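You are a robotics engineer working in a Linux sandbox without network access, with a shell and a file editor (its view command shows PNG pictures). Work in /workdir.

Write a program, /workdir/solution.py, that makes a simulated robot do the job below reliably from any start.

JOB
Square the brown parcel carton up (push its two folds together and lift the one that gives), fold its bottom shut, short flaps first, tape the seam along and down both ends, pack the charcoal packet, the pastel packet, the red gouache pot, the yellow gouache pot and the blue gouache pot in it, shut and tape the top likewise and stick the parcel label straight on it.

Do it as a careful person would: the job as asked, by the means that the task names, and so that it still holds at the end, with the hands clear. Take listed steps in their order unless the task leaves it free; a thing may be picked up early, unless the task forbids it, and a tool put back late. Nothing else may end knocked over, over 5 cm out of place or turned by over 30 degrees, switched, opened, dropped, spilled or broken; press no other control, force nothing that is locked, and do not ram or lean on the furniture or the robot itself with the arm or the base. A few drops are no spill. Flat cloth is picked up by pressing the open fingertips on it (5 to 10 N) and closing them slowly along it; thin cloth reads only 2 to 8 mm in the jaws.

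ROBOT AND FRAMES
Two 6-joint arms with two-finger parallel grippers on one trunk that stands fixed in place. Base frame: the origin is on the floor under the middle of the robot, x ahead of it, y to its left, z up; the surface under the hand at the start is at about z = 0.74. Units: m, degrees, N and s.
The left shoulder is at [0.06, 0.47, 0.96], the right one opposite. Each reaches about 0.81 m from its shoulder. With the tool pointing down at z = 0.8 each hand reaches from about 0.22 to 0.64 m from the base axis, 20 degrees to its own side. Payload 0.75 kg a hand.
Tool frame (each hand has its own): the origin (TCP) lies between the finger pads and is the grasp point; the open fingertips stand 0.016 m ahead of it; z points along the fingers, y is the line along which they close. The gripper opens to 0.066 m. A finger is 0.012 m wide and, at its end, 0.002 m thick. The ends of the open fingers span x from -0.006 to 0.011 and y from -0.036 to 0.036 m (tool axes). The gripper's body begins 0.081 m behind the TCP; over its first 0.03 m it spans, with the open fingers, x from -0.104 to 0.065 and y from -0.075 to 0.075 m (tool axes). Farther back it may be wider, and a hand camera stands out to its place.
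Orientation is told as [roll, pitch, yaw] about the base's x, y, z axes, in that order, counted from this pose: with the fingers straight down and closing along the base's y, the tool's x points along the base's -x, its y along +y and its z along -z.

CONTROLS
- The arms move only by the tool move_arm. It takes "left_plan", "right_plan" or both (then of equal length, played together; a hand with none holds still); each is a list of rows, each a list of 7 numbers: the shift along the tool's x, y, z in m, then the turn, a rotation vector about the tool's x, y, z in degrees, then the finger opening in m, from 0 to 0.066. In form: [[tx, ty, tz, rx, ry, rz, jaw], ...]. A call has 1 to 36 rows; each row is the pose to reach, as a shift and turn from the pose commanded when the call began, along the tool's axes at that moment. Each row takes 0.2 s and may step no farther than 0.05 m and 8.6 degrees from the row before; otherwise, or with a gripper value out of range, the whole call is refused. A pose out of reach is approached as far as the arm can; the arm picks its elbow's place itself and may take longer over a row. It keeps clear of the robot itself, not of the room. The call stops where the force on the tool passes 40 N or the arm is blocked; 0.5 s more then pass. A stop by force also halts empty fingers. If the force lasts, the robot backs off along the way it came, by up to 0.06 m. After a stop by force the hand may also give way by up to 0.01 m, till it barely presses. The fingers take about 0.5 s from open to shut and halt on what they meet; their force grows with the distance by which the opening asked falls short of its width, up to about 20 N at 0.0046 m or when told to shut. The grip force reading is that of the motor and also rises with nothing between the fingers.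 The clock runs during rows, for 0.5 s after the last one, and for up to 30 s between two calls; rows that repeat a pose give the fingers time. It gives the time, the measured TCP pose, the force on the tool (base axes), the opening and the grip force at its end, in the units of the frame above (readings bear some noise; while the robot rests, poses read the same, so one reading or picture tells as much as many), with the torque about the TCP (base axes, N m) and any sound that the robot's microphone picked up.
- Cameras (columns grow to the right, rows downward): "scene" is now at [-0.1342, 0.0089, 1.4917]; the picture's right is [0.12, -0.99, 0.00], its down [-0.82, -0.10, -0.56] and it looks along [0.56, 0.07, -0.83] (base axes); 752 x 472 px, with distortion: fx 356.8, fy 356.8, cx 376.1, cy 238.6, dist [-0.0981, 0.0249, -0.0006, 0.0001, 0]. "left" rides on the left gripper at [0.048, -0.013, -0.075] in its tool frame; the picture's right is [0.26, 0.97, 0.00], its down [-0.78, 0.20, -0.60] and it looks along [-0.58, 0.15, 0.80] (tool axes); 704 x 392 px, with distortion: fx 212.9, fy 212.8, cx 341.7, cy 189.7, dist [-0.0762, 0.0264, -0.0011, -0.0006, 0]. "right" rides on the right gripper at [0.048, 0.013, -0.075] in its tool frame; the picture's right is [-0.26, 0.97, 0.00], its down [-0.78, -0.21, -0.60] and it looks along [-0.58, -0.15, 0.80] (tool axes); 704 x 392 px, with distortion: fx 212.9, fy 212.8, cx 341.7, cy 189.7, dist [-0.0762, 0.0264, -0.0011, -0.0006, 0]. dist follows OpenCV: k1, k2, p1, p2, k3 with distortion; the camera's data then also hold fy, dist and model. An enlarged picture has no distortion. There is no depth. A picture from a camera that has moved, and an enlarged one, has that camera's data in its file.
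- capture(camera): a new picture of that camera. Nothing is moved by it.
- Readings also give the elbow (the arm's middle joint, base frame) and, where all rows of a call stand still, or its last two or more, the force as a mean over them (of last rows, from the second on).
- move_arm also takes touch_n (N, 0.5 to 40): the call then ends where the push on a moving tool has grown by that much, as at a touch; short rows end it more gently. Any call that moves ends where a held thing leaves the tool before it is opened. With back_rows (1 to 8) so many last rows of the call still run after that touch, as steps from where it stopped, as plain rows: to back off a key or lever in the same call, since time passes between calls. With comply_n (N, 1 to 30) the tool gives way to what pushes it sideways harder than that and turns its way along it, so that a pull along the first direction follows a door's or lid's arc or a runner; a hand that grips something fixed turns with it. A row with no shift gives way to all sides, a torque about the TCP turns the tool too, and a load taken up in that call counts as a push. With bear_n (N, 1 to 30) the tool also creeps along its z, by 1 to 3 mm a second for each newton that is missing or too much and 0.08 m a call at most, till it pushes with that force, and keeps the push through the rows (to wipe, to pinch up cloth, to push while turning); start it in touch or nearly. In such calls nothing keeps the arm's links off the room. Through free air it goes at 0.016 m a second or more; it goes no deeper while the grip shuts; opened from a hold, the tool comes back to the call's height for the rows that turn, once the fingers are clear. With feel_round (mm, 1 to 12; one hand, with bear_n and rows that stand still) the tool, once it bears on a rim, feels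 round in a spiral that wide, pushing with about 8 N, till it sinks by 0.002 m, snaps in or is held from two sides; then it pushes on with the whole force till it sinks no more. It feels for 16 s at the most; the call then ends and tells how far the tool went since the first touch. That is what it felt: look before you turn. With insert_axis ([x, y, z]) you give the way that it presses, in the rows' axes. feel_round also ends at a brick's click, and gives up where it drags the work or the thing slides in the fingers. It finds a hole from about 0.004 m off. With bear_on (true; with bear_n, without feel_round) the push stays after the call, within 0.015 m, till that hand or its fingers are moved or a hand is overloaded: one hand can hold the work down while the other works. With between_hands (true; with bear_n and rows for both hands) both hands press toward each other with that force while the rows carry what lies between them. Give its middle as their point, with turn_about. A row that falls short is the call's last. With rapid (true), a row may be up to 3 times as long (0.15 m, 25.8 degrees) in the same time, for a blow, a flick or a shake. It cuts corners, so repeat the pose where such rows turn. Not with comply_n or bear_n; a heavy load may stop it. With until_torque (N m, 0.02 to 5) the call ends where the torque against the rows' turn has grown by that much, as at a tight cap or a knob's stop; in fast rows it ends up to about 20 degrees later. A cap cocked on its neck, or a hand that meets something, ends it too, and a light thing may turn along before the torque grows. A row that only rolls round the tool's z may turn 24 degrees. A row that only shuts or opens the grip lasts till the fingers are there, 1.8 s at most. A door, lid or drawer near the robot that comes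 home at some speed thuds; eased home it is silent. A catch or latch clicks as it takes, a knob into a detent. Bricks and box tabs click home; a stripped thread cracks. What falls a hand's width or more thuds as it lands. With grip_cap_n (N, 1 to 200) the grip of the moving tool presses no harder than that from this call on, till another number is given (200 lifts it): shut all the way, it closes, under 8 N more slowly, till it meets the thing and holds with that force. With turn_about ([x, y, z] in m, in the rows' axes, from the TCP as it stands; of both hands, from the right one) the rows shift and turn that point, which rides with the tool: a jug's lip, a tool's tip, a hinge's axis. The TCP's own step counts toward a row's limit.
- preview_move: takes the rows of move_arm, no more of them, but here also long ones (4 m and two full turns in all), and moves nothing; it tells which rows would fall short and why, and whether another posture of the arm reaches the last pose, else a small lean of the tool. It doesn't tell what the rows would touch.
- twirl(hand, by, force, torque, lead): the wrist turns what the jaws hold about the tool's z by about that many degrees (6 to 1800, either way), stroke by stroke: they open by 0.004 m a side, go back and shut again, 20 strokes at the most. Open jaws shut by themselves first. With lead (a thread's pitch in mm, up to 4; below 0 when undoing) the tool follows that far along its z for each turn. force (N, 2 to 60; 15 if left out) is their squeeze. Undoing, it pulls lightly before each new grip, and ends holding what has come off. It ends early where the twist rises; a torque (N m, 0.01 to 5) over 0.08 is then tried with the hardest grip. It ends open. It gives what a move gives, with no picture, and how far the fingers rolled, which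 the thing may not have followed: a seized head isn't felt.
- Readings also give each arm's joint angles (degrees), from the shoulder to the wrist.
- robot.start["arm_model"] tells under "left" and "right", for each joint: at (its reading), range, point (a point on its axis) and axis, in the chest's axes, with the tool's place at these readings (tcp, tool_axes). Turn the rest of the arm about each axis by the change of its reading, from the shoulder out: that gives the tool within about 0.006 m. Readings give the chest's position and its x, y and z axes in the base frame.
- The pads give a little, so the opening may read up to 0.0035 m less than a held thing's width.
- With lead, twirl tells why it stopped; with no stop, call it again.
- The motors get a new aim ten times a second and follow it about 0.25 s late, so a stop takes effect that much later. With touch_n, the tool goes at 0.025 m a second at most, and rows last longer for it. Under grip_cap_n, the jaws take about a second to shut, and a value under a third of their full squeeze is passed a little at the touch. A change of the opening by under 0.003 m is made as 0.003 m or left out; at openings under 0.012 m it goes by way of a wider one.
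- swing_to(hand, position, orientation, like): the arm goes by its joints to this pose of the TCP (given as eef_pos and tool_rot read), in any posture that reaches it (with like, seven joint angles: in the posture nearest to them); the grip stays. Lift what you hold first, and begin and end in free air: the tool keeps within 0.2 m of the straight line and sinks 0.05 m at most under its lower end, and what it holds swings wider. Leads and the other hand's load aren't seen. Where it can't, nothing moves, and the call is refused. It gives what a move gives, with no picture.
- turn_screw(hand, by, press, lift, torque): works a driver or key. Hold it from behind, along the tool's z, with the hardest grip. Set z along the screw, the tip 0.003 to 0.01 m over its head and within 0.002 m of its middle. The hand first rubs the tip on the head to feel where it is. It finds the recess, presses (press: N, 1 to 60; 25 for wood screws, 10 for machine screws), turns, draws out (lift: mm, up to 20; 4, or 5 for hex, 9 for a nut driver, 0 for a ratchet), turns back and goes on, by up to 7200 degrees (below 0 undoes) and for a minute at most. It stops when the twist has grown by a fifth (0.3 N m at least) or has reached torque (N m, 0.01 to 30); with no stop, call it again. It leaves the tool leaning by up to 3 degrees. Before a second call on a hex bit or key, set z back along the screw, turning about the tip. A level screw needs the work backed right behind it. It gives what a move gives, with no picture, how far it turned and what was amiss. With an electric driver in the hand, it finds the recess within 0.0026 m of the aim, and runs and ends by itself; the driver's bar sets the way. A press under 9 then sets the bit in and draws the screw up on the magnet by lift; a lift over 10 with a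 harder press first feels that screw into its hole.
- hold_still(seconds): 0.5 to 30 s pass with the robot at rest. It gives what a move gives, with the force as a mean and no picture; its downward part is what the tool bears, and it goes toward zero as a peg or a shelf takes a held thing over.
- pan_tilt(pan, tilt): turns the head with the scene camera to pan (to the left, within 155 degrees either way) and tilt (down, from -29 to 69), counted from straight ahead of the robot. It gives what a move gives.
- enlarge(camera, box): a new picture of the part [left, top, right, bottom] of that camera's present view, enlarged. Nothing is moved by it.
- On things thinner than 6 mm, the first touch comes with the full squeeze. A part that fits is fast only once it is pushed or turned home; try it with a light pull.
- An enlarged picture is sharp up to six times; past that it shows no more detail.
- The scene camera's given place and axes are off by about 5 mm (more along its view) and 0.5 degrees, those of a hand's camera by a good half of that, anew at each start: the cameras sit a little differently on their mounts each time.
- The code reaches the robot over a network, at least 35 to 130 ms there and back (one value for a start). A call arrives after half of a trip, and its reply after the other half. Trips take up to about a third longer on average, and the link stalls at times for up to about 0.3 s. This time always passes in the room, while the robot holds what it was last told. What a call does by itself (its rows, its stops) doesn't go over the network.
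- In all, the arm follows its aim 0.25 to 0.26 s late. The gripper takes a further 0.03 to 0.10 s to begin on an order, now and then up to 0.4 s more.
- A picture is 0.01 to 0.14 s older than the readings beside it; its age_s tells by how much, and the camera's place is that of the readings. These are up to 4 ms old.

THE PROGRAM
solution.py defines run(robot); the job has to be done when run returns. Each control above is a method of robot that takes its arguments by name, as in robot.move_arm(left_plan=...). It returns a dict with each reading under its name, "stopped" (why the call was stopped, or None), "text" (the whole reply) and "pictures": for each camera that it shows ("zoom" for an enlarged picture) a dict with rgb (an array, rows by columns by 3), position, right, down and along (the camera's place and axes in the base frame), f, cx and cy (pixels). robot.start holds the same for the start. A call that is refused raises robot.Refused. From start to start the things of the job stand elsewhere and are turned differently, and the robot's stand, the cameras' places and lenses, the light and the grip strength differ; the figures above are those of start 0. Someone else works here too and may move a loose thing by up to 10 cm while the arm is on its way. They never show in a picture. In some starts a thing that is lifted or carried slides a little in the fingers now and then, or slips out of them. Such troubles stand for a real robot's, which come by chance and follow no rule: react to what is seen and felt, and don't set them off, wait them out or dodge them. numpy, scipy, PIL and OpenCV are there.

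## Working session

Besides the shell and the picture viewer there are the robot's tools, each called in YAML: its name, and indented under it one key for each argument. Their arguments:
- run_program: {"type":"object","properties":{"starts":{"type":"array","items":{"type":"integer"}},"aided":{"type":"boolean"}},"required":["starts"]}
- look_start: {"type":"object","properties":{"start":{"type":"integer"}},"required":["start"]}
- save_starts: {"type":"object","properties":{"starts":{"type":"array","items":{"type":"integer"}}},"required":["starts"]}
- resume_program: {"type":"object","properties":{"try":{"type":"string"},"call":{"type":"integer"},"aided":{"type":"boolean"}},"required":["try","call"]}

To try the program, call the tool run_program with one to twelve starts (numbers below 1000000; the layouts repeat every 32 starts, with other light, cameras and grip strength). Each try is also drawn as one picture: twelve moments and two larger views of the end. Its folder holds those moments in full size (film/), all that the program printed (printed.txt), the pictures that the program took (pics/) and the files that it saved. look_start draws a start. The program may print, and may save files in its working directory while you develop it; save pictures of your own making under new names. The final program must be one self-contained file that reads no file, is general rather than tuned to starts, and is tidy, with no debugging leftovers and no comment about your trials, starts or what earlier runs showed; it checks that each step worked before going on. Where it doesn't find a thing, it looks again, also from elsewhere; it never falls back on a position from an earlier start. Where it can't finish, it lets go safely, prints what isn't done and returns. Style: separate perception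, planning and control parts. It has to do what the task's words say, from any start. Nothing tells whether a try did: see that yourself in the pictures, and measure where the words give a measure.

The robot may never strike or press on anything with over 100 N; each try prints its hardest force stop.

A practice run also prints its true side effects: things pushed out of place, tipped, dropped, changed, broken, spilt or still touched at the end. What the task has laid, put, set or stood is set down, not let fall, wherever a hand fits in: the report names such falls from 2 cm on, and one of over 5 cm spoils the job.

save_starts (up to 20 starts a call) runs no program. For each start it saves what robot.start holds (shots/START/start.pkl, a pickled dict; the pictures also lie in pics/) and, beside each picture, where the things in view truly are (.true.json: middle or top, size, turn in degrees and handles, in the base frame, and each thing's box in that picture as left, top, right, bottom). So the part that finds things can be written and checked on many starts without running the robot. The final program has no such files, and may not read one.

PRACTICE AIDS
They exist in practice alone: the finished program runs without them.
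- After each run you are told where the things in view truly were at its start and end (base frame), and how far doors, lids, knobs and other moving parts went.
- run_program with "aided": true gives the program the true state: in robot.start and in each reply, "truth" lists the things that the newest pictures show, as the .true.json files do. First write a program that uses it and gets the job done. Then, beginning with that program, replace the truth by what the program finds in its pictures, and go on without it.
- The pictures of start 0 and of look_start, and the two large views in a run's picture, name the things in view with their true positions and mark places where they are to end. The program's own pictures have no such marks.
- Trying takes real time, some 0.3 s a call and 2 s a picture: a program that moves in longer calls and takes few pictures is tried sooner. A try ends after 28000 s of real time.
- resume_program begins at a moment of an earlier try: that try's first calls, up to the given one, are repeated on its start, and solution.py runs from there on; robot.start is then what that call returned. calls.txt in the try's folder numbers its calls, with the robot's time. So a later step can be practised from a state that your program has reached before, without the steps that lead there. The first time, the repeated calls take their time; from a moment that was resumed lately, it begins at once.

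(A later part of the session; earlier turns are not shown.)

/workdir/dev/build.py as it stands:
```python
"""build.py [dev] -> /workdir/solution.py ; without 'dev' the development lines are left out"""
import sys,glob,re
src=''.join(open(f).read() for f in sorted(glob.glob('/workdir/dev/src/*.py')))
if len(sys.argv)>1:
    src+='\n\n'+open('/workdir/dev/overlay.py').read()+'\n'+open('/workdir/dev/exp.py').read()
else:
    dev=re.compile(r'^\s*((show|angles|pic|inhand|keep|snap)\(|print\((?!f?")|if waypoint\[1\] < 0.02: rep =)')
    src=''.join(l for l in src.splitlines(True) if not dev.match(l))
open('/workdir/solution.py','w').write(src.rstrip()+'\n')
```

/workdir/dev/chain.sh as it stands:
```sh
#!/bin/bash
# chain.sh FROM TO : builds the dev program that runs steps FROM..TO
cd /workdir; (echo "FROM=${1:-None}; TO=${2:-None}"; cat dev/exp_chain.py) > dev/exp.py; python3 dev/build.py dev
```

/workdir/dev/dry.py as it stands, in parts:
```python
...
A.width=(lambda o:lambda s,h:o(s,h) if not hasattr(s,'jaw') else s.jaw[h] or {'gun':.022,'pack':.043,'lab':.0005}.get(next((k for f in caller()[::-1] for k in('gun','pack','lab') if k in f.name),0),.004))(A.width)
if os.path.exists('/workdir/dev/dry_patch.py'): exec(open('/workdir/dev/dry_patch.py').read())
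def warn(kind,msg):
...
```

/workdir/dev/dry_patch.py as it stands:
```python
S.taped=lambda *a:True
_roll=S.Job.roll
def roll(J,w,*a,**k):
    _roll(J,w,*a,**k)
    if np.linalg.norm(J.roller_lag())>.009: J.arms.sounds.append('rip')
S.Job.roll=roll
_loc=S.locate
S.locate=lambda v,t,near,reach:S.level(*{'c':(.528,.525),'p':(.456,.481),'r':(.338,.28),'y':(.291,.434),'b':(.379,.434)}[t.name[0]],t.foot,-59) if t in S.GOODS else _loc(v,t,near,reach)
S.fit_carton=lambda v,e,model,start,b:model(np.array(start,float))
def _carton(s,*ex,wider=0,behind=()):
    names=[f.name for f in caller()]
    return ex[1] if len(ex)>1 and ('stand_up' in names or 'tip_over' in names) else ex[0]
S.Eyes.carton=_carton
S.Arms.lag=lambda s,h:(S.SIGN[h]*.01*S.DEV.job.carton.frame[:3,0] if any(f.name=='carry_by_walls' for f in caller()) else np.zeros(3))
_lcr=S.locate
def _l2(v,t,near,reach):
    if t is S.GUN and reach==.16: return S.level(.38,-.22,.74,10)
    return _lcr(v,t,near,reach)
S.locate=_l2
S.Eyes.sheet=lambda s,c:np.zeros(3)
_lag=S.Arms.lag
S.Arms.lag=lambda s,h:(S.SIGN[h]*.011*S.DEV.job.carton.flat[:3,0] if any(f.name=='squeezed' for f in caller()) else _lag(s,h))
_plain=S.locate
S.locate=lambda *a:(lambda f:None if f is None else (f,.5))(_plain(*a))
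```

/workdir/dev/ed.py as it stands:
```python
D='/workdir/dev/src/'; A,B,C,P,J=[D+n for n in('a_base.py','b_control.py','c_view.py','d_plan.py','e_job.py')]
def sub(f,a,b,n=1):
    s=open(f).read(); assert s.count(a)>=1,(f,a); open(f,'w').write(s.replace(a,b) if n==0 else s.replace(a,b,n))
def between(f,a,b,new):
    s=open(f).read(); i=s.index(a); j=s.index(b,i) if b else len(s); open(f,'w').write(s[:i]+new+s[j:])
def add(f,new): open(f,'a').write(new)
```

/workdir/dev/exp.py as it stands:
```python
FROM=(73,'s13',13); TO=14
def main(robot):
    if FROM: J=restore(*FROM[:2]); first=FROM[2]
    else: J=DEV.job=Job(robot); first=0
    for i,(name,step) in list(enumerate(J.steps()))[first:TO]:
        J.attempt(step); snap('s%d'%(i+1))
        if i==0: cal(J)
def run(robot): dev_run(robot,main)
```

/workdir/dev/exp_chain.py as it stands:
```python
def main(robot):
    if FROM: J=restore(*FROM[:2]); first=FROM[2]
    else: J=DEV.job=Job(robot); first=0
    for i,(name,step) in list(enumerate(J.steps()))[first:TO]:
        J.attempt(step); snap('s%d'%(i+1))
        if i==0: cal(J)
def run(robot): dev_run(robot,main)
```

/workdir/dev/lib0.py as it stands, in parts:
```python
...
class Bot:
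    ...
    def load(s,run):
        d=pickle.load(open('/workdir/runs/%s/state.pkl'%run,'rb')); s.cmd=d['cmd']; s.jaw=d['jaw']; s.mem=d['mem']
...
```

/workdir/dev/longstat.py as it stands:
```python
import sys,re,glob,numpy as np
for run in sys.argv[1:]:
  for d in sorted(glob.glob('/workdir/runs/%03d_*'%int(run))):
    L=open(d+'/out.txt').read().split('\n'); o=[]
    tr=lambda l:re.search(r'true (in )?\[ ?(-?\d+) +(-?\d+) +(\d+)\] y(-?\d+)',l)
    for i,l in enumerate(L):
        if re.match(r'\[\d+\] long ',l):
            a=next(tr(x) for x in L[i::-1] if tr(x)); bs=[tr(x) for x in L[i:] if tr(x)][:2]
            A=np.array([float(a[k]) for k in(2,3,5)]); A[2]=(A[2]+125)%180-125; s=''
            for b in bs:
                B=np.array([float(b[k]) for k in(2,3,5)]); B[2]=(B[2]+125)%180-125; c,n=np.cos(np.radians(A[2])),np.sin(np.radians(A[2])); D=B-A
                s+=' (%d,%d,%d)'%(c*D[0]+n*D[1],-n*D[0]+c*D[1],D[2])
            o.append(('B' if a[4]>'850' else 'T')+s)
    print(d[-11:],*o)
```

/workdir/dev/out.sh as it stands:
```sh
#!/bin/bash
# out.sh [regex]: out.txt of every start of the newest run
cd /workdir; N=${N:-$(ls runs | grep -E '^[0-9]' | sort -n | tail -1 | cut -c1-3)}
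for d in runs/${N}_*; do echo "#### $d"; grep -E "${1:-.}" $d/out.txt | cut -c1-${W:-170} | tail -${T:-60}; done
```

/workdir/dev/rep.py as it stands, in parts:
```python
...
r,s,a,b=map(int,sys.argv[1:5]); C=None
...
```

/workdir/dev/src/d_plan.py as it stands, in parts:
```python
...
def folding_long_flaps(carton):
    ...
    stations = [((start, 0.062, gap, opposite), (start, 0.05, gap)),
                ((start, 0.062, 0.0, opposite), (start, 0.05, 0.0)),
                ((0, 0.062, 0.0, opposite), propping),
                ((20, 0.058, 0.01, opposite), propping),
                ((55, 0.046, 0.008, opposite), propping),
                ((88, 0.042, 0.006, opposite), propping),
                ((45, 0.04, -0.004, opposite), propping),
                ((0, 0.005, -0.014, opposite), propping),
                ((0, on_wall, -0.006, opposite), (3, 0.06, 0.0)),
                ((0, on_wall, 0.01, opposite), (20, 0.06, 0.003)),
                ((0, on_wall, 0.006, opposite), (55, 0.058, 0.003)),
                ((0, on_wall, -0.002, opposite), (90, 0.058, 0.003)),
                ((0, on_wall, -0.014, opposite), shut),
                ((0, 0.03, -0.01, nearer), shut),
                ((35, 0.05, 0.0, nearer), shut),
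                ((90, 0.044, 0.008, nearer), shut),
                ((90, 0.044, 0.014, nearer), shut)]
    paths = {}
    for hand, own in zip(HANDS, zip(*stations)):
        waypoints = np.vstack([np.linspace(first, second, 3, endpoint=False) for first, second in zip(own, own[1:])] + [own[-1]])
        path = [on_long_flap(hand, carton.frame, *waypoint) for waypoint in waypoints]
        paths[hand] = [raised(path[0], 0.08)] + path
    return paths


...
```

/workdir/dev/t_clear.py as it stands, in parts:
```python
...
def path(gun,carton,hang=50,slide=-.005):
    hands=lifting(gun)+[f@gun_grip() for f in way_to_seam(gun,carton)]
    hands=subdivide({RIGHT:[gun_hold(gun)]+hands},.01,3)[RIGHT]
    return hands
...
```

resume_program:
  try: "076_start17"
  call: 144
  aided: true

```text
start 17: the program ran to its end; ended at 384 s after 12 calls; force stops 0; side effects: wj carton back bottom is still touched; wj carton front bottom is still touched; picture: runs/079_start17/film.png
truly, at the start (base frame, m): brown parcel carton middle [0.39, 0.138, 0.742], turned -90.0 degrees; charcoal packet middle [0.534, 0.363, 0.76], turned -114.0 degrees; brown parcel carton inside top [0.345, 0.138, 0.828], turned -90.0 degrees; pastel packet middle [0.456, 0.398, 0.759], turned -114.0 degrees; red gouache pot middle [0.288, 0.424, 0.774], turned -114.0 degrees; yellow gouache pot middle [0.325, 0.506, 0.774], turned -114.0 degrees; blue gouache pot middle [0.374, 0.435, 0.774], turned -114.0 degrees; parcel label middle [0.434, -0.412, 0.815], turned -90.0 degrees; brown parcel carton back bottom flap middle [0.296, -0.032, 0.752], turned to 0.0 degrees (shut 90.0, open 0.0); brown parcel carton front bottom flap middle [0.296, 0.138, 0.742], turned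 to 0.0 degrees (shut 90.0, open 0.0); brown parcel carton left bottom flap middle [0.3, 0.173, 0.749], turned to 0.0 degrees (shut 90.0, open 0.0); brown parcel carton back wall middle [0.39, -0.032, 0.752], turned to 178.0 degrees (shut 90.0, open 0.0); brown parcel carton left wall middle [0.39, 0.173, 0.749], turned to 2.0 degrees (shut 90.0, open 0.0); brown parcel carton back top flap middle [0.484, -0.032, 0.752], turned to 0.0 degrees (shut 90.0, open 0.0); brown parcel carton front top flap middle [0.484, 0.138, 0.742], turned to 0.0 degrees (shut 90.0, open 0.0); brown parcel carton left top flap middle [0.48, 0.173, 0.749], turned to 0.0 degrees (shut 90.0, open 0.0)
truly, at the end (base frame, m): brown parcel carton middle [0.312, -0.119, 0.876], turned -37.0 degrees; charcoal packet middle [0.534, 0.363, 0.76], turned -114.0 degrees; brown parcel carton inside top [0.365, -0.05, 0.921], turned -37.0 degrees; pastel packet middle [0.456, 0.398, 0.759], turned -114.0 degrees; red gouache pot middle [0.288, 0.424, 0.774], turned -114.0 degrees; yellow gouache pot middle [0.325, 0.506, 0.774], turned -114.0 degrees; blue gouache pot middle [0.374, 0.435, 0.774], turned -114.0 degrees; parcel label middle [0.434, -0.412, 0.815], turned -90.0 degrees; brown parcel carton left bottom flap middle [0.304, -0.005, 0.92], turned to 94.3 degrees (shut 90.0, open 0.0); brown parcel carton front bottom flap middle [0.338, -0.085, 0.927], turned to 90.1 degrees (shut 90.0, open 0.0); brown parcel carton back bottom flap middle [0.397, -0.019, 0.927], turned to 90.4 degrees (shut 90.0, open 0.0); brown parcel carton left wall middle [0.271, 0.022, 0.876], turned to 87.7 degrees (shut 90.0, open 0.0); brown parcel carton back wall middle [0.423, 0.015, 0.876], turned to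 92.3 degrees (shut 90.0, open 0.0); brown parcel carton right bottom flap middle [0.431, -0.099, 0.921], turned to 93.5 degrees (shut 90.0, open 0.0); brown parcel carton left top flap middle [0.271, 0.022, 0.787], turned to 0.0 degrees (shut 90.0, open 0.0); brown parcel carton right wall middle [0.464, -0.126, 0.876], turned to 87.7 degrees (shut 90.0, open 0.0)
truly, parts that move: brown parcel carton back bottom flap turns from 90 (shut) to 0 (open) degrees: 0 at the start, 0 to 90.4 on the way, 90.4 at the end; brown parcel carton front bottom flap turns from 90 (shut) to 0 (open) degrees: 0 at the start, 0 to 90.4 on the way, 90.1 at the end; brown parcel carton left bottom flap turns from 90 (shut) to 0 (open) degrees: 0 at the start, 0 to 94.4 on the way, 94.3 at the end; brown parcel carton back wall turns from 90 (shut) to 0 (open) degrees: 178 at the start, 91.2 to 178 on the way, 92.3 at the end; brown parcel carton left wall turns from 90 (shut) to 0 (open) degrees: 2 at the start, 2 to 88.8 on the way, 87.7 at the end; brown parcel carton back top flap turns from 90 (shut) to 0 (open) degrees: 0 at the start, -0.5 to 4.3 on the way, 4.3 at the end; brown parcel carton front top flap turns from 90 (shut) to 0 (open) degrees: 0 at the start, -1.6 to 1 on the way, -1.5 at the end; brown parcel carton left top flap turns from 90 (shut) to 0 (open) degrees: 0 at the start, 0 to 0 on the way, 0 at the end
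```

```bash
cd /workdir; dev/out.sh; dev/chain.sh "(73,'s13',13)" 14
```

```text
#### runs/079_start17
restored 076_start17 pre 0.9
   seen Carton [354 -54] -33 [-1.  1.] 0.98 0.9 0.05 | true [356 -57 876] y-34
[151] long l p[358   1 944] e[ 5  0 11] w52 | r p[362 -96 945] e[ 3  3 12] w39
   T bb=90 fb=90 ft=-1 lb=94 rb=93
   seen Carton [368 -49] -37 [90. 90.] 0.87 0.98 0.02 | true [371 -49 876] y-37
[155] astride l p[325 -13 945] e[ 4 -3 14] w52 | r p[ 443 -400 1133] e[ 1 -1 -2] w39
   T bb=90 fb=90 lb=94 lt=0 rb=93
   seen Carton [365 -47] -37 [90. 90.] 0.91 0.97 0.03 | true [368 -52 876] y-37
```

resume_program:
  try: "073_start23"
  call: 435
  aided: true

```text
start 23: the program ran to its end; ended at 1233 s after 149 calls; force stops 0; side effects: none; picture: runs/080_start23/film.png
truly, at the start (base frame, m): brown parcel carton middle [0.377, 0.163, 0.742], turned -100.0 degrees; charcoal packet middle [0.545, 0.395, 0.76], turned -92.0 degrees; brown parcel carton inside top [0.333, 0.171, 0.828], turned -100.0 degrees; pastel packet middle [0.46, 0.398, 0.759], turned -92.0 degrees; red gouache pot middle [0.294, 0.359, 0.774], turned -92.0 degrees; yellow gouache pot middle [0.297, 0.449, 0.774], turned -92.0 degrees; blue gouache pot middle [0.37, 0.401, 0.774], turned -92.0 degrees; parcel label middle [0.443, -0.398, 0.815], turned -93.0 degrees; brown parcel carton back bottom flap middle [0.255, 0.012, 0.752], turned to 0.0 degrees (shut 90.0, open 0.0); brown parcel carton back wall middle [0.348, -0.004, 0.752], turned to 178.0 degrees (shut 90.0, open 0.0); brown parcel carton back top flap middle [0.44, -0.02, 0.752], turned to 0.0 degrees (shut 90.0, open 0.0); brown parcel carton front bottom flap middle [0.284, 0.179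, 0.742], turned to 0.0 degrees (shut 90.0, open 0.0); parcel goods board middle [0.42, 0.399, 0.744], turned -92.0 degrees; brown parcel carton left bottom flap middle [0.294, 0.213, 0.749], turned to 0.0 degrees (shut 90.0, open 0.0); brown parcel carton left wall middle [0.383, 0.198, 0.749], turned to 2.0 degrees (shut 90.0, open 0.0); brown parcel carton front top flap middle [0.469, 0.147, 0.742], turned to 0.0 degrees (shut 90.0, open 0.0)
truly, at the end (base frame, m): brown parcel carton middle [0.429, 0.038, 0.792], turned -30.0 degrees; charcoal packet middle [0.338, -0.009, 0.759], turned -118.0 degrees; brown parcel carton inside top [0.386, -0.037, 0.748], turned -30.0 degrees; pastel packet middle [0.43, -0.064, 0.758], turned -120.0 degrees; red gouache pot middle [0.411, 0.012, 0.769], turned -33.0 degrees; yellow gouache pot middle [0.36, -0.083, 0.769], turned -33.0 degrees; blue gouache pot middle [0.386, -0.039, 0.769], turned -33.0 degrees; parcel label middle [0.443, -0.398, 0.815], turned -93.0 degrees; label feeder middle [0.469, -0.399, 0.777], turned -93.0 degrees; red tape gun middle [0.364, -0.281, 0.769], turned 13.0 degrees; parcel goods board middle [0.42, 0.399, 0.744], turned -92.0 degrees; brown parcel carton back wall middle [0.34, -0.111, 0.792], turned to 89.0 degrees (shut 90.0, open 0.0); brown parcel carton back top flap middle [0.362, -0.074, 0.843], turned to 90.1 degrees (shut 90.0, open 0.0)
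truly, parts that move: brown parcel carton back bottom flap turns from 90 (shut) to 0 (open) degrees: 0 at the start, 0 to 90.3 on the way, 90 at the end; brown parcel carton back wall turns from 90 (shut) to 0 (open) degrees: 178 at the start, 45 to 178 on the way, 89 at the end; brown parcel carton back top flap turns from 90 (shut) to 0 (open) degrees: 0 at the start, -54.9 to 90.3 on the way, 90.1 at the end; brown parcel carton front bottom flap turns from 90 (shut) to 0 (open) degrees: 0 at the start, 0 to 90.4 on the way, 90 at the end; brown parcel carton left bottom flap turns from 90 (shut) to 0 (open) degrees: 0 at the start, -8.7 to 152.3 on the way, 89.7 at the end; brown parcel carton left wall turns from 90 (shut) to 0 (open) degrees: 2 at the start, 2 to 135 on the way, 91 at the end; brown parcel carton front top flap turns from 90 (shut) to 0 (open) degrees: 0 at the start, -57.9 to 90.3 on the way, 90.3 at the end; brown parcel carton left top flap turns from 90 (shut) to 0 (open) degrees: 0 at the start, -8.2 to 141.5 on the way, 90 at the end
```

```bash
cd /workdir; dev/out.sh
```

```text
#### runs/080_start23
restored 073_start23 s13 0.0
   seen Carton [360  52] -98 [-27. -26.] 0.99 0.87 0.11 | true in [362  52 748] y-97.0
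   seen Carton [360  51] -98 [-27. -25.] 0.99 0.86 0.11 | true [362  55 792] y-97
[443] short1 l p[370 137 827] e[ 1 -3  6] w39 | r p[348 -32 829] e[4 4 7] w40
[444] short l p[371 142 820] e[  0 -11   9] w39 | r p[343 -40 822] e[ 1  8 10] w40
   gun at [ 353 -286  740] y13 rest [ 345 -291  740] y12 red tape gun [ 359 -284  769] y12.0 t0
   seen Carton [360  51] -98 [-27. -25.] 0.99 0.91 0.08 | true in [362  52 748] y-97.0
   seen Carton [361  52] -98 [-28. -24.] 0.9 0.9 0.08 | true [362  55 792] y-97
460 carry 0 gap -9 give 9 hold z -10 rest 14 wallz 792 F 21 -26
461 carry 4 gap -8 give 8 hold z -7 rest 16 wallz 792 F 13 -14
   seen Carton [376 -46] -31 [-26. -25.] 0.99 0.88 0.08 | true in [381 -45 748] y-30.0
   seen Carton [375 -47] -31 [-26. -25.] 0.99 0.88 0.08 | true in [381 -45 748] y-30.0
[474] long l p[376   8 861] e[ 5 -1 11] w52 | r p[384 -89 863] e[ 3  2 13] w40
   T bb=90 bt=90 ft=90 lt=90 rt=90
   seen Carton [386 -44] -32 [90. 90.] 0.82 0.97 0.01 | true in [389 -40 748] y-31.0
[478] astride l p[341 -10 861] e[ 6 -1 13] w52 | r p[ 461 -393 1167] e[-1 -1  0] w39
   T bt=90 fb=90 ft=90 lb=89 lt=90 rt=90
[485] lifted r p[ 395 -294  946] e[ 1 -1  0] w22 q[  28    7  103    0   70 -165]
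   gun 48.0 -4 0.92 0.78 roller err [ 3  8 -7]
   seen Carton [384 -41] -31 [90. 90.] 0.8 0.95 0.03 | true in [389 -40 748] y-31.0
   gun 47.0 -4 0.92 0.85 roller err [  4   7 -11]
509 97 13 128 > 131 -2 3 119 e 14 14 b 389 -40 -31 depth 40 rips 5 shift [0 4 0]
   gun 48.0 -4 0.84 0.61 roller err [ 7  6 -1]
525 8 2 96 > 9 -3 10 96 e 1 13 b 389 -40 -31 depth 10 rips 4 shift [0 0 0]
   gun 46.0 -4 0.89 0.64 roller err [ 5  4 -2]
541 -122 0 85 > -132 -3 3 89 e -3 7 b 389 -41 -31 depth 14 rips 3 shift [0 0 0]
   gun 45.0 -4 0.75 0.66 roller err [ 7 -3 -1]
560 -108 -32 41 > -142 -20 -58 52 e -10 -6 b 389 -41 -30 depth 29 rips 3 shift [0 0 0]
0.14 0.13 0.14 0.15 0.16 0.16 0.15 0.15 0.16    tape 1 #########
0.14 0.14 0.15 0.18 0.16 0.16 0.18 0.19 0.18    tape 2 #########
0.28 0.29 0.29    tape 3 ###
   gun 46.0 -11 0.91 0.78 roller err [ 0  2 -5]
[570] flat r p[ 301 -315  763] e[4 2 4] w22
red tape gun [ 364 -281  769] y13.0 t0
   seen Carton [382 -40] -31 [90. 90.] 0.99 0.87 0.02 | true in [386 -37 748] y-30.0
0.15 0.14 0.16 0.18 0.19 0.21 0.19 0.20 0.20    tape 1 #########
0.14 0.15 0.15 0.15 0.16 0.15 0.15 0.17 0.16    tape 2 #########
0.32 0.27 0.23    tape 3 ###
0.38 0.36 0.40    tape 0 ###
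== s14 @584 t=1233.0
```

```bash
cd /workdir; python3 - <<'EOF'
import sys; sys.path.insert(0,'/workdir/dev')
from ed import *
sub(P,"((0, on_wall, -0.006, opposite), (3, 0.06, 0.0))","((0, on_wall, -0.004, opposite), (3, 0.06, 0.0))")
sub(P,"((0, on_wall, 0.01, opposite), (20, 0.06, 0.003))","((0, on_wall, 0.013, opposite), (20, 0.06, 0.003))")
sub(P,"((0, on_wall, 0.006, opposite), (55, 0.058, 0.003))","((0, on_wall, 0.011, opposite), (55, 0.058, 0.003))")
sub(P,"((0, on_wall, -0.002, opposite), (90, 0.058, 0.003))","((0, on_wall, 0.002, opposite), (90, 0.058, 0.003))")
sub(P,"((35, 0.05, 0.0, nearer), shut)","((35, 0.048, 0.0, nearer), shut)")
sub(P,"((90, 0.044, 0.008, nearer), shut)","((90, 0.041, 0.008, nearer), shut)")
sub(P,"((90, 0.044, 0.014, nearer), shut)","((90, 0.041, 0.014, nearer), shut)")
EOF
dev/chain.sh; cd dev; LAB='.38 -.44' LY=-7 python3 dry.py '!|TROUBLE|Error|ERROR' | grep -v 'SNAG\|q3min 49\|apart\|over deck\|body z\|glides' | cut -c1-170
```

```text
 t 1167
```

run_program:
  starts: [17,18,21]
  aided: true

```text
start 17: the program ran to its end; ended at 1390 s after 628 calls; force stops 0; side effects: none; picture: runs/081_start17/film.png
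truly, at the start (base frame, m): brown parcel carton middle [0.39, 0.138, 0.742], turned -90.0 degrees; charcoal packet middle [0.534, 0.363, 0.76], turned -114.0 degrees; brown parcel carton inside top [0.345, 0.138, 0.828], turned -90.0 degrees; pastel packet middle [0.456, 0.398, 0.759], turned -114.0 degrees; red gouache pot middle [0.288, 0.424, 0.774], turned -114.0 degrees; yellow gouache pot middle [0.325, 0.506, 0.774], turned -114.0 degrees; blue gouache pot middle [0.374, 0.435, 0.774], turned -114.0 degrees; parcel label middle [0.434, -0.412, 0.815], turned -90.0 degrees; brown parcel carton back bottom flap middle [0.296, -0.032, 0.752], turned to 0.0 degrees (shut 90.0, open 0.0); brown parcel carton front bottom flap middle [0.296, 0.138, 0.742], turned to 0.0 degrees (shut 90.0, open 0.0); brown parcel carton left bottom flap middle [0.3, 0.173, 0.749], turned to 0.0 degrees (shut 90.0, open 0.0); brown parcel carton back wall middle [0.39, -0.032, 0.752], turned to 178.0 degrees (shut 90.0, open 0.0); brown parcel carton left wall middle [0.39, 0.173, 0.749], turned to 2.0 degrees (shut 90.0, open 0.0); brown parcel carton back top flap middle [0.484, -0.032, 0.752], turned to 0.0 degrees (shut 90.0, open 0.0); brown parcel carton front top flap middle [0.484, 0.138, 0.742], turned to 0.0 degrees (shut 90.0, open 0.0); brown parcel carton left top flap middle [0.48, 0.173, 0.749], turned to 0.0 degrees (shut 90.0, open 0.0)
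truly, at the end (base frame, m): brown parcel carton middle [0.437, -0.005, 0.792], turned -106.0 degrees; charcoal packet middle [0.366, 0.069, 0.759], turned 167.0 degrees; brown parcel carton inside top [0.354, 0.019, 0.748], turned -106.0 degrees; pastel packet middle [0.342, -0.033, 0.758], turned 164.0 degrees; red gouache pot middle [0.407, 0.001, 0.769], turned -30.0 degrees; yellow gouache pot middle [0.297, 0.033, 0.769], turned -128.0 degrees; blue gouache pot middle [0.35, 0.018, 0.769], turned -129.0 degrees; parcel label middle [0.392, 0.001, 0.845], turned -15.0 degrees; parcel goods board middle [0.42, 0.414, 0.744], turned -114.0 degrees; brown parcel carton left top flap middle [0.376, 0.093, 0.839], turned to 90.0 degrees (shut 90.0, open 0.0); brown parcel carton left wall middle [0.387, 0.135, 0.792], turned to 88.9 degrees (shut 90.0, open 0.0); brown parcel carton right top flap middle [0.331, -0.058, 0.839], turned to 90.0 degrees (shut 90.0, open 0.0); red tape gun middle [0.408, -0.257, 0.769], turned 0.0 degrees; brown parcel carton right wall middle [0.32, -0.099, 0.792], turned to 88.9 degrees (shut 90.0, open 0.0); label feeder middle [0.46, -0.412, 0.777], turned -90.0 degrees; brown parcel carton back top flap middle [0.311, 0.028, 0.843], turned to 90.0 degrees (shut 90.0, open 0.0)
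truly, parts that move: brown parcel carton back bottom flap turns from 90 (shut) to 0 (open) degrees: 0 at the start, 0 to 90.3 on the way, 90 at the end; brown parcel carton front bottom flap turns from 90 (shut) to 0 (open) degrees: 0 at the start, 0 to 90.4 on the way, 90 at the end; brown parcel carton left bottom flap turns from 90 (shut) to 0 (open) degrees: 0 at the start, -8.1 to 154.6 on the way, 89.7 at the end; brown parcel carton back wall turns from 90 (shut) to 0 (open) degrees: 178 at the start, 45 to 178 on the way, 91.1 at the end; brown parcel carton left wall turns from 90 (shut) to 0 (open) degrees: 2 at the start, 2 to 135 on the way, 88.9 at the end; brown parcel carton back top flap turns from 90 (shut) to 0 (open) degrees: 0 at the start, -53.3 to 90.3 on the way, 90 at the end; brown parcel carton front top flap turns from 90 (shut) to 0 (open) degrees: 0 at the start, -59.2 to 90.3 on the way, 90.2 at the end; brown parcel carton left top flap turns from 90 (shut) to 0 (open) degrees: 0 at the start, -8.6 to 141.5 on the way, 90 at the end

start 18: the program ran to its end; ended at 1420 s after 690 calls; force stops 0; side effects: none; picture: runs/081_start18/film.png
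truly, at the start (base frame, m): brown parcel carton middle [0.325, 0.094, 0.742], turned -79.0 degrees; charcoal packet middle [0.241, 0.369, 0.76], turned 81.0 degrees; brown parcel carton inside top [0.281, 0.086, 0.828], turned -79.0 degrees; pastel packet middle [0.325, 0.356, 0.759], turned 81.0 degrees; red gouache pot middle [0.495, 0.375, 0.774], turned 81.0 degrees; yellow gouache pot middle [0.481, 0.286, 0.774], turned 81.0 degrees; blue gouache pot middle [0.414, 0.342, 0.774], turned 81.0 degrees; parcel label middle [0.439, -0.48, 0.815], turned -73.0 degrees; brown parcel carton back wall middle [0.356, -0.073, 0.752], turned to 178.0 degrees (shut 90.0, open 0.0); brown parcel carton back top flap middle [0.449, -0.056, 0.752], turned to 0.0 degrees (shut 90.0, open 0.0); brown parcel carton back bottom flap middle [0.264, -0.091, 0.752], turned to 0.0 degrees (shut 90.0, open 0.0); brown parcel carton left wall middle [0.318, 0.128, 0.749], turned to 2.0 degrees (shut 90.0, open 0.0); brown parcel carton front top flap middle [0.417, 0.111, 0.742], turned to 0.0 degrees (shut 90.0, open 0.0); brown parcel carton front bottom flap middle [0.233, 0.076, 0.742], turned to 0.0 degrees (shut 90.0, open 0.0); brown parcel carton left top flap middle [0.407, 0.145, 0.749], turned to 0.0 degrees (shut 90.0, open 0.0); brown parcel carton left bottom flap middle [0.23, 0.112, 0.749], turned to 0.0 degrees (shut 90.0, open 0.0)
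truly, at the end (base frame, m): brown parcel carton middle [0.431, -0.009, 0.792], turned -106.0 degrees; charcoal packet middle [0.361, 0.065, 0.759], turned -19.0 degrees; brown parcel carton inside top [0.348, 0.016, 0.748], turned -106.0 degrees; pastel packet middle [0.338, -0.036, 0.758], turned -17.0 degrees; red gouache pot middle [0.401, -0.005, 0.769], turned 64.0 degrees; yellow gouache pot middle [0.3, 0.03, 0.769], turned 76.0 degrees; blue gouache pot middle [0.351, 0.012, 0.769], turned 63.0 degrees; parcel label middle [0.389, 0.002, 0.845], turned -17.0 degrees; parcel goods board middle [0.365, 0.35, 0.744], turned 81.0 degrees; brown parcel carton left top flap middle [0.37, 0.09, 0.839], turned to 90.0 degrees (shut 90.0, open 0.0); brown parcel carton left wall middle [0.382, 0.131, 0.792], turned to 89.0 degrees (shut 90.0, open 0.0); red tape gun middle [0.366, -0.283, 0.769], turned -4.0 degrees; brown parcel carton right top flap middle [0.325, -0.061, 0.839], turned to 90.0 degrees (shut 90.0, open 0.0); brown parcel carton right wall middle [0.313, -0.103, 0.792], turned to 89.0 degrees (shut 90.0, open 0.0); brown parcel carton front top flap middle [0.39, 0.003, 0.843], turned to 90.2 degrees (shut 90.0, open 0.0); label feeder middle [0.464, -0.473, 0.777], turned -74.0 degrees
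truly, parts that move: brown parcel carton back wall turns from 90 (shut) to 0 (open) degrees: 178 at the start, 45 to 178 on the way, 91 at the end; brown parcel carton back top flap turns from 90 (shut) to 0 (open) degrees: 0 at the start, -57.5 to 90.3 on the way, 89.9 at the end; brown parcel carton back bottom flap turns from 90 (shut) to 0 (open) degrees: 0 at the start, 0 to 90.4 on the way, 90 at the end; brown parcel carton left wall turns from 90 (shut) to 0 (open) degrees: 2 at the start, 2 to 135 on the way, 89 at the end; brown parcel carton front top flap turns from 90 (shut) to 0 (open) degrees: 0 at the start, -59.1 to 90.3 on the way, 90.2 at the end; brown parcel carton front bottom flap turns from 90 (shut) to 0 (open) degrees: 0 at the start, 0 to 90.4 on the way, 90 at the end; brown parcel carton left top flap turns from 90 (shut) to 0 (open) degrees: 0 at the start, -8.8 to 141.5 on the way, 90 at the end; brown parcel carton left bottom flap turns from 90 (shut) to 0 (open) degrees: 0 at the start, -9.3 to 157.5 on the way, 89.7 at the end

start 21: the program ran to its end; ended at 2733 s after 1412 calls; force stops 0; side effects: none; picture: runs/081_start21/film.png
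truly, at the start (base frame, m): brown parcel carton middle [0.402, 0.164, 0.742], turned -83.0 degrees; charcoal packet middle [0.553, 0.415, 0.76], turned -86.0 degrees; brown parcel carton inside top [0.358, 0.159, 0.828], turned -83.0 degrees; pastel packet middle [0.468, 0.409, 0.759], turned -86.0 degrees; red gouache pot middle [0.306, 0.354, 0.774], turned -86.0 degrees; yellow gouache pot middle [0.301, 0.444, 0.774], turned -86.0 degrees; blue gouache pot middle [0.378, 0.404, 0.774], turned -86.0 degrees; brown parcel carton back bottom flap middle [0.331, -0.016, 0.752], turned to 0.0 degrees (shut 90.0, open 0.0); parcel goods board middle [0.428, 0.407, 0.744], turned -86.0 degrees; brown parcel carton back wall middle [0.424, -0.004, 0.752], turned to 178.0 degrees (shut 90.0, open 0.0); brown parcel carton front bottom flap middle [0.309, 0.153, 0.742], turned to 0.0 degrees (shut 90.0, open 0.0); brown parcel carton left wall middle [0.398, 0.199, 0.749], turned to 2.0 degrees (shut 90.0, open 0.0); brown parcel carton left bottom flap middle [0.309, 0.188, 0.749], turned to 0.0 degrees (shut 90.0, open 0.0); brown parcel carton left top flap middle [0.487, 0.211, 0.749], turned to 0.0 degrees (shut 90.0, open 0.0); brown parcel carton back top flap middle [0.517, 0.008, 0.752], turned to 0.0 degrees (shut 90.0, open 0.0); red tape gun middle [0.378, -0.217, 0.769], turned 1.0 degrees
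truly, at the end (base frame, m): brown parcel carton middle [0.432, -0.003, 0.792], turned -106.0 degrees; charcoal packet middle [0.363, 0.069, 0.759], turned -13.0 degrees; brown parcel carton inside top [0.348, 0.02, 0.748], turned -106.0 degrees; pastel packet middle [0.338, -0.036, 0.758], turned -17.0 degrees; red gouache pot middle [0.394, -0.002, 0.769], turned -107.0 degrees; yellow gouache pot middle [0.304, 0.028, 0.769], turned -101.0 degrees; blue gouache pot middle [0.353, 0.014, 0.769], turned -103.0 degrees; parcel label middle [0.378, -0.007, 0.846], turned -15.0 degrees; parcel goods board middle [0.428, 0.407, 0.744], turned -86.0 degrees; brown parcel carton left top flap middle [0.369, 0.095, 0.839], turned to 90.0 degrees (shut 90.0, open 0.0); brown parcel carton left wall middle [0.38, 0.137, 0.792], turned to 89.2 degrees (shut 90.0, open 0.0); brown parcel carton right top flap middle [0.326, -0.057, 0.839], turned to 90.0 degrees (shut 90.0, open 0.0); red tape gun middle [0.378, -0.216, 0.769], turned 2.0 degrees; brown parcel carton right wall middle [0.315, -0.098, 0.792], turned to 89.2 degrees (shut 90.0, open 0.0); label feeder middle [0.506, -0.431, 0.777], turned -80.0 degrees; brown parcel carton front top flap middle [0.39, 0.009, 0.843], turned to 90.2 degrees (shut 90.0, open 0.0)
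truly, parts that move: brown parcel carton back bottom flap turns from 90 (shut) to 0 (open) degrees: 0 at the start, 0 to 90.4 on the way, 90 at the end; brown parcel carton back wall turns from 90 (shut) to 0 (open) degrees: 178 at the start, 45 to 178 on the way, 90.8 at the end; brown parcel carton front bottom flap turns from 90 (shut) to 0 (open) degrees: 0 at the start, 0 to 90.4 on the way, 90 at the end; brown parcel carton left wall turns from 90 (shut) to 0 (open) degrees: 2 at the start, 2 to 135 on the way, 89.2 at the end; brown parcel carton left bottom flap turns from 90 (shut) to 0 (open) degrees: 0 at the start, -8.2 to 155.6 on the way, 89.7 at the end; brown parcel carton left top flap turns from 90 (shut) to 0 (open) degrees: 0 at the start, -8.4 to 141.6 on the way, 90 at the end; brown parcel carton back top flap turns from 90 (shut) to 0 (open) degrees: 0 at the start, -59.3 to 90.3 on the way, 89 at the end; brown parcel carton front top flap turns from 90 (shut) to 0 (open) degrees: 0 at the start, -56.5 to 90.3 on the way, 90.2 at the end
```

```bash
cd /workdir; dev/out.sh '!!|ERROR|STOP|== s17|tape [0-3] .*[.?]|heard'; python3 dev/longstat.py 81
```

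```text
#### runs/081_start17
== s17 @628 t=1388.9
#### runs/081_start18
0.16 0.16 0.19 0.21 0.22 -0.02 -0.02 -0.02 -0.05    tape 2 #####....
0.31 -0.00 0.01    tape 3 #..
0.33 0.23 0.00    tape 3 ##.
== s17 @690 t=1418.8
#### runs/081_start21
0.10 0.01 0.02    tape 3 #..
0.04 0.02 0.01    tape 3 ...
0.04 0.00 0.01    tape 3 ...
0.10 0.02 -0.00    tape 3 #..
  !! TROUBLE 360 the tape has not taken all along
0.01 0.01 0.01    tape 3 ...
0.02 0.02 0.27    tape 3 ..#
0.02 0.02 0.26    tape 3 ..#
0.11 0.00 0.26    tape 3 #.#
  !! TROUBLE 486 the tape has not taken all along
0.01 0.02 0.30    tape 3 ..#
  !! TROUBLE 694 the red gouache pot is not in the jaws
-0.00 -0.01 -0.01 -0.01 -0.01 -0.01 0.00 0.01 0.21    tape 1 ........#
0.00 0.00 -0.00 9.00 9.00 9.00 9.00 9.00 -0.04    tape 2 ...?????.
0.00 0.00 0.00    tape 3 ...
0.00 0.00 0.00    tape 3 ...
0.00 0.01 0.00    tape 3 ...
-0.00 0.01 0.00    tape 3 ...
  !! TROUBLE 974 the tape has not taken all along
0.00 0.01 0.01    tape 3 ...
0.01 0.01 0.01    tape 3 ...
0.01 0.01 0.01    tape 3 ...
-0.01 0.01 0.01    tape 3 ...
  !! TROUBLE 1098 the tape has not taken all along
0.01 0.01 0.01    tape 3 ...
0.01 0.01 0.01    tape 3 ...
0.00 0.01 0.00    tape 3 ...
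0.01 0.01 0.01    tape 3 ...
  !! TROUBLE 1227 the tape has not taken all along
0.02 0.01 0.02    tape 3 ...
== s17 @1412 t=2731.2
081_start17 B (7,9,-4) (6,4,-4) T (6,2,-2) (7,1,-2)
081_start18 B (9,14,-2) (9,7,-2) T (8,6,0) (8,6,0)
081_start21 B (7,12,-2) (5,4,-3) T (9,9,-2) (9,9,-2)
```

```bash
cd /workdir; grep -n -E "^[0-9]+ -1[01][0-9] -[0-9]+ |gun [0-9]|SNAG|tape 3|TROUBLE|== s|^cal" runs/081_start21/out.txt | grep -B1 -E "^[0-9]+:[0-9]+ -1[01][0-9] -[0-9]+ |SNAG|tape 3|TROUBLE|^[0-9]+:cal" | grep -v '^--' | cut -d: -f2- | cut -c1-120 | head -90
```

```text
== s1 @42 t=78.9
cal 31 0 [-4  0  1] [ 0.  -0.   0.1] [ 0.9 -0.2  0.4 -2.2 -0.4  5.2] [-1.5 -0.4  0.1  3.9  0.5 -3.6]
   gun 44.0 0 0.75 0.64 roller err [ 5 -1  5]
236 -100 -29 39 > -145 -44 -57 57 e -9 -1 b 353 -70 -37 depth 37 rips 0 shift [0 0 0]
0.10 0.01 0.02    tape 3 #..
   gun 42.0 -14 0.76 0.58 roller err [-1 -7  7]
0.04 0.02 0.01    tape 3 ...
   gun 40.0 -22 0.72 0.46 roller err [ -1 -10   7]
0.04 0.00 0.01    tape 3 ...
   gun 36.0 -10 0.93 0.64 roller err [18 -8  4]
0.10 0.02 -0.00    tape 3 #..
  !! TROUBLE 360 the tape has not taken all along
   gun 48.0 1 0.78 0.72 roller err [2 5 8]
0.01 0.01 0.01    tape 3 ...
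   gun 47.0 -8 0.8 0.7 roller err [-4 -5 10]
0.02 0.02 0.27    tape 3 ..#
   gun 46.0 -13 0.75 0.59 roller err [ -8 -13  13]
0.02 0.02 0.26    tape 3 ..#
   gun 45.0 -23 0.93 0.73 roller err [-13 -14  11]
0.11 0.00 0.26    tape 3 #.#
  !! TROUBLE 486 the tape has not taken all along
   gun 48.0 1 0.66 0.62 roller err [ 2  5 10]
0.01 0.02 0.30    tape 3 ..#
   gun 47.0 -8 0.71 0.57 roller err [-5 -9 10]
561 -104 -30 40 > -137 -14 -47 52 e -9 -7 b 351 -69 -35 depth 33 rips 2 shift [ 0 11  6]
0.30 0.29 0.29    tape 3 ###
   gun 46.0 -19 0.92 0.76 roller err [-14 -17  10]
0.19 0.28 0.27    tape 3 ###
== s10 @682 t=1363.6
  !! TROUBLE 694 the red gouache pot is not in the jaws
   gun 43.0 1 0.85 0.6 roller err [ 7 17  7]
0.00 0.00 0.00    tape 3 ...
   gun 41.0 -4 0.79 0.73 roller err [ -1 -10   5]
0.00 0.00 0.00    tape 3 ...
   gun 34.0 -14 0.81 0.62 roller err [ -6 -11   4]
949 -108 -32 41 > -137 4 -46 51 e -10 -2 b 386 -65 -39 depth 28 rips 0 shift [ 0 11  0]
0.00 0.01 0.00    tape 3 ...
   gun 38.0 -15 0.93 0.68 roller err [-2 -5  9]
-0.00 0.01 0.00    tape 3 ...
  !! TROUBLE 974 the tape has not taken all along
   gun 48.0 0 0.81 0.75 roller err [1 3 9]
0.00 0.01 0.01    tape 3 ...
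   gun 45.0 -7 0.82 0.83 roller err [-3 -2  4]
0.01 0.01 0.01    tape 3 ...
   gun 42.0 -15 0.83 0.75 roller err [-10 -15   8]
0.01 0.01 0.01    tape 3 ...
   gun 45.0 -17 0.93 0.73 roller err [ -5 -12   9]
-0.01 0.01 0.01    tape 3 ...
  !! TROUBLE 1098 the tape has not taken all along
   gun 48.0 0 0.82 0.83 roller err [1 4 5]
0.01 0.01 0.01    tape 3 ...
   gun 45.0 -7 0.83 0.82 roller err [-4 -4  6]
0.01 0.01 0.01    tape 3 ...
   gun 42.0 -13 0.84 0.8 roller err [-6 -6  6]
0.00 0.01 0.00    tape 3 ...
   gun 45.0 -17 0.93 0.76 roller err [-3 -8  3]
0.01 0.01 0.01    tape 3 ...
  !! TROUBLE 1227 the tape has not taken all along
   gun 47.0 1 0.79 0.68 roller err [ 1  2 11]
0.02 0.01 0.02    tape 3 ...
   gun 44.0 -9 0.8 0.71 roller err [ -7 -10   8]
1313 -101 -29 40 > -143 -33 -51 53 e -9 -6 b 377 -68 -37 depth 36 rips 1 shift [0 0 0]
0.28 0.29 0.28    tape 3 ###
   gun 43.0 -12 0.93 0.72 roller err [-4 -9 13]
0.31 0.29 0.29    tape 3 ###
```

```bash
cd /workdir; cat dev/rep.py; for r in 070 081; do for d in runs/${r}_*; do echo $d $(grep -E "^[0-9]+ -1[01][0-9] -[0-9]+ " $d/out.txt | head -2 | cut -d' ' -f2-13,18-21 | tr '\n' '|'); done; done
```

```text
"""rep.py run start from to: wanted / hand-measured / true roller per call (carton frame, height over lid)"""
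from ds import *
import re
r,s,a,b=map(int,sys.argv[1:5]); C=None
d='/workdir/runs/%03d_start%d/'%(r,s); rows=pickle.load(open(d+'log.pkl','rb'))
o=[l for f in [d+'out.txt']+sorted(glob.glob('/workdir/runs/*_start%d/out.txt'%s))[::-1] for l in open(f) if l.startswith('cal')]
off=np.array([float(x) for x in re.findall(r'\[([^\]]*)\]',o[0])[3].split()])
for i,(n,name,kw,rp,w) in enumerate(rows[:-1]):
    T={t['name'].replace('brown parcel ',''):t for t in rp.get('truth',[])}
    if 'carton inside' in T: t=T['carton inside']; C=level(*t['top'][:2],.876 if t['top'][2]>.88 else .793,wrap(t['yaw']+45,180)-45)
    if a<=n<=b and name=='move_arm' and 'red tape gun' in T:
        M=corrected(RIGHT,pose(rp['right_eef_pos'],Rotation.from_euler('xyz',rp['right_tool_rot'],degrees=True).as_matrix()@DOWN),np.delete(rp['right_joint angles'],2),off)
        t=T['red tape gun']; like=M@invert(gun_grip()); c=np.array(t['centre']); R=Rotation.align_vectors([np.array(t['handles'][0])-c,like[:3,1]],[[-.094,-.0165,0],Y],weights=[np.inf,1])[0].as_matrix()
        L=invert(C)@pose(c-GUN_Z*R[:,2],R); W=invert(C)@rows[i+1][4][RIGHT]@invert(gun_grip()); H=invert(C)@like
        ri=lambda L:round(np.degrees(np.arctan2(-L[2,0],L[0,0])))
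        print(n,*mm(place(W,ROLLER)-LID*Z),ri(W),'|',*mm(place(H,ROLLER)-LID*Z),ri(H),'|',*mm(place(L,ROLLER)-LID*Z),ri(L),'b',*mm(C[:2,3]),round(yaw_of(C)),rp.get('heard') or '')
runs/070_start39 -113 -35 42 > -143 -11 -56 52 e -9 -3 b 24 rips 3 shift|-110 -34 42 > -138 -16 -52 51 e -9 -4 b 27 rips 4 shift|
runs/070_start40 -114 -36 43 > -141 6 -53 51 e -12 -4 b 21 rips 3 shift|-108 -33 41 > -138 1 -49 51 e -9 -2 b 29 rips 5 shift|
runs/070_start46 -116 -37 43 > -142 -18 -58 52 e -10 -6 b 20 rips 3 shift|-111 -34 42 > -140 -9 -52 51 e -8 -3 b 26 rips 4 shift|
runs/070_start47 -107 -32 41 > -147 -33 -56 53 e -10 -5 b 29 rips 1 shift|-109 -33 41 > -141 -18 -56 52 e -9 -4 b 28 rips 4 shift|
runs/070_start64 -119 -38 44 > -138 -5 -51 50 e -10 -2 b 17 rips 4 shift|
runs/070_start67 -113 -35 42 > -142 -15 -56 52 e -11 -5 b 23 rips 3 shift|-114 -35 43 > -139 -13 -55 52 e -9 -4 b 23 rips 4 shift|
runs/070_start70 -115 -36 43 > -143 -18 -59 53 e -11 -4 b 20 rips 2 shift|-113 -35 42 > -139 -14 -55 52 e -9 -2 b 24 rips 2 shift|
runs/070_start73
runs/070_start74 -102 -29 40 > -148 -36 -54 55 e -10 -3 b 35 rips 1 shift|-101 -29 40 > -146 -34 -53 54 e -9 -2 b 36 rips 1 shift|
runs/070_start76 -117 -37 43 > -137 -5 -51 49 e -9 -2 b 20 rips 5 shift|
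runs/081_start17 -113 -35 43 > -134 -10 -54 50 e -9 -5 b 24 rips 3 shift|-115 -36 43 > -137 -7 -50 49 e -9 -3 b 22 rips 2 shift|
runs/081_start18 -118 -38 44 > -134 -16 -54 51 e -10 -4 b 18 rips 3 shift|-114 -36 43 > -138 -25 -49 50 e -10 -3 b 21 rips 1 shift|
runs/081_start21 -100 -29 39 > -145 -44 -57 57 e -9 -1 b 37 rips 0 shift|-104 -30 40 > -137 -14 -47 52 e -9 -7 b 33 rips 2 shift|
```

```bash
cd /workdir/dev; python3 rep.py 81 21 220 237; echo; python3 rep.py 81 21 1296 1314; echo; grep -E "^[0-9]+ -[0-9]+ -[0-9]+ [0-9]+ >" ../runs/081_start21/out.txt | cut -d' ' -f1,5-9,10-12,17- | tr -s ' '; python3 - <<'EOF'
import pickle,glob
for d in sorted(glob.glob('/workdir/runs/0[78][01]_start*/log.pkl')):
    L=pickle.load(open(d,'rb')); g=[r[3].get('right_grip_force',0) for r in L]; print(d[14:-8],max(g),end=' | ')
EOF
```

```text
220 -139 27 -23 37 | -142 29 -23 38 | -142 -2 -28 41 b 353 -70 -37 
221 -134 27 -20 36 | -132 24 -19 36 | -133 -6 -24 39 b 353 -70 -37 
222 -128 27 -17 34 | -128 25 -15 35 | -133 -7 -24 40 b 353 -70 -37 
223 -122 27 -14 33 | -124 25 -11 34 | -131 -8 -23 40 b 353 -70 -37 
224 -116 28 -11 32 | -119 25 -11 33 | -134 -12 -30 41 b 353 -70 -37 
225 -111 28 -9 31 | -116 25 -11 32 | -134 -21 -33 41 b 353 -70 -37 
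226 -107 28 -7 30 | -114 25 -12 31 | -135 -26 -37 42 b 353 -70 -37 
227 -103 28 -5 29 | -111 25 -9 30 | -135 -26 -36 42 b 353 -70 -37 
228 -99 28 -3 28 | -109 26 -7 30 | -136 -28 -38 42 b 353 -70 -37 
229 -95 28 -1 27 | -105 27 -5 29 | -137 -33 -39 43 b 353 -70 -37 
230 -91 28 1 26 | -103 27 -3 28 | -138 -35 -40 44 b 353 -70 -37 
231 -91 28 1 26 | -103 27 -3 28 | -139 -35 -41 44 b 353 -70 -37 
232 -91 28 10 26 | -101 28 6 28 | -138 -39 -32 44 b 353 -70 -37 
233 -90 28 -4 26 | -100 27 -3 27 | -140 -40 -44 44 b 353 -70 -37 snap
234 -88 28 -17 26 | -100 27 -19 27 | -138 -42 -58 44 b 353 -70 -37 
235 -88 28 -29 26 | -100 26 -31 27 | -138 -43 -71 44 b 353 -70 -37 
236 -89 28 -32 40 | -98 27 -32 41 | -145 -44 -57 57 b 353 -70 -37 
237 -155 27 31 60 | -156 27 31 60 | -172 -19 21 67 b 353 -70 -37 

1296 -167 19 0 36 | -168 18 2 36 | -176 -8 -11 41 b 377 -68 -37 
1298 -150 21 -18 37 | -150 19 -19 37 | -157 -8 -28 42 b 377 -68 -37 
1299 -144 21 -15 36 | -144 19 -14 36 | -152 -8 -24 40 b 377 -68 -37 
1300 -139 21 -12 34 | -139 20 -11 35 | -147 -7 -22 40 b 377 -68 -37 
1301 -133 21 -9 33 | -135 20 -8 34 | -141 -7 -18 38 b 377 -68 -37 
1302 -127 21 -6 32 | -128 20 -5 32 | -135 -6 -16 37 b 377 -68 -37 
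1303 -121 21 -3 30 | -124 19 -4 31 | -133 -8 -19 37 b 377 -68 -37 
1304 -116 21 -1 29 | -122 20 -3 30 | -135 -10 -21 38 b 377 -68 -37 
1305 -112 21 1 28 | -121 19 -3 30 | -134 -15 -22 37 b 377 -68 -37 rip
1306 -108 21 3 27 | -118 21 0 29 | -137 -26 -24 38 b 377 -68 -37 
1307 -104 21 5 26 | -116 22 2 28 | -138 -29 -25 39 b 377 -68 -37 
1308 -104 21 5 26 | -115 21 2 28 | -138 -29 -25 39 b 377 -68 -37 
1309 -104 21 14 26 | -114 22 10 28 | -139 -28 -20 40 b 377 -68 -37 
1310 -102 21 0 26 | -113 22 -1 28 | -137 -29 -31 39 b 377 -68 -37 
1311 -101 21 -14 26 | -112 22 -15 28 | -136 -29 -45 39 b 377 -68 -37 
1312 -100 21 -25 26 | -112 22 -27 27 | -137 -29 -57 39 b 377 -68 -37 
1313 -100 21 -26 40 | -110 21 -31 42 | -143 -33 -51 53 b 377 -68 -37 snap
1314 -163 21 39 60 | -163 21 39 60 | -173 -26 34 64 b 377 -68 -37 

236 > -145 -44 -57 57 e -9 -1 depth 37 rips 0 shift [0 0 0]
286 > -143 -47 -59 54 e -9 -4 depth 39 rips 0 shift [ 0 11 -6]
335 > -144 -60 -59 55 e -8 -3 depth 41 rips 0 shift [ 0 -11 0]
409 > -143 -45 -59 55 e -10 -3 depth 39 rips 0 shift [ 0 0 -6]
435 > -140 -30 -56 54 e -9 -8 depth 44 rips 2 shift [ 0 11 0]
461 > -140 -47 -51 53 e -9 -8 depth 43 rips 0 shift [ 0 -11 6]
537 > -144 -44 -55 56 e -10 -3 depth 38 rips 0 shift [0 0 0]
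561 > -137 -14 -47 52 e -9 -7 depth 33 rips 2 shift [ 0 11 6]
907 > -128 -9 2 92 e -3 6 depth 18 rips 4 shift [8 0 0]
926 > -144 -54 -49 54 e -10 -3 depth 37 rips 0 shift [0 0 0]
949 > -137 4 -46 51 e -10 -2 depth 28 rips 0 shift [ 0 11 0]
1022 > -146 -66 -51 55 e -9 -5 depth 40 rips 0 shift [ 0 -11 0]
1047 > -144 -43 -53 54 e -9 -5 depth 43 rips 0 shift [0 0 0]
1073 > -145 -33 -46 53 e -7 -1 depth 44 rips 0 shift [ 0 11 0]
1149 > -149 -70 -53 56 e -5 -6 depth 44 rips 0 shift [ 0 -11 0]
1176 > -146 -55 -49 55 e -6 -2 depth 44 rips 0 shift [0 0 0]
1202 > -146 -47 -45 54 e -5 0 depth 44 rips 0 shift [ 0 11 0]
1289 > -149 -67 -58 56 e -7 -8 depth 44 rips 0 shift [ 0 -11 0]
1313 > -143 -33 -51 53 e -9 -6 depth 36 rips 1 shift [0 0 0]
070_start39 31.8 | 070_start40 33.6 | 070_start46 31.0 | 070_start47 27.9 | 070_start64 33.5 | 070_start67 33.6 | 070_start70 25.8 | 070_start73 20.5 | 070_start74 24.9 | 070_start76 33.8 | 071_start74 24.6 | 080_start23 25.8 | 081_start17 33.9 | 081_start18 33.7 | 081_start21 20.8 | 
```

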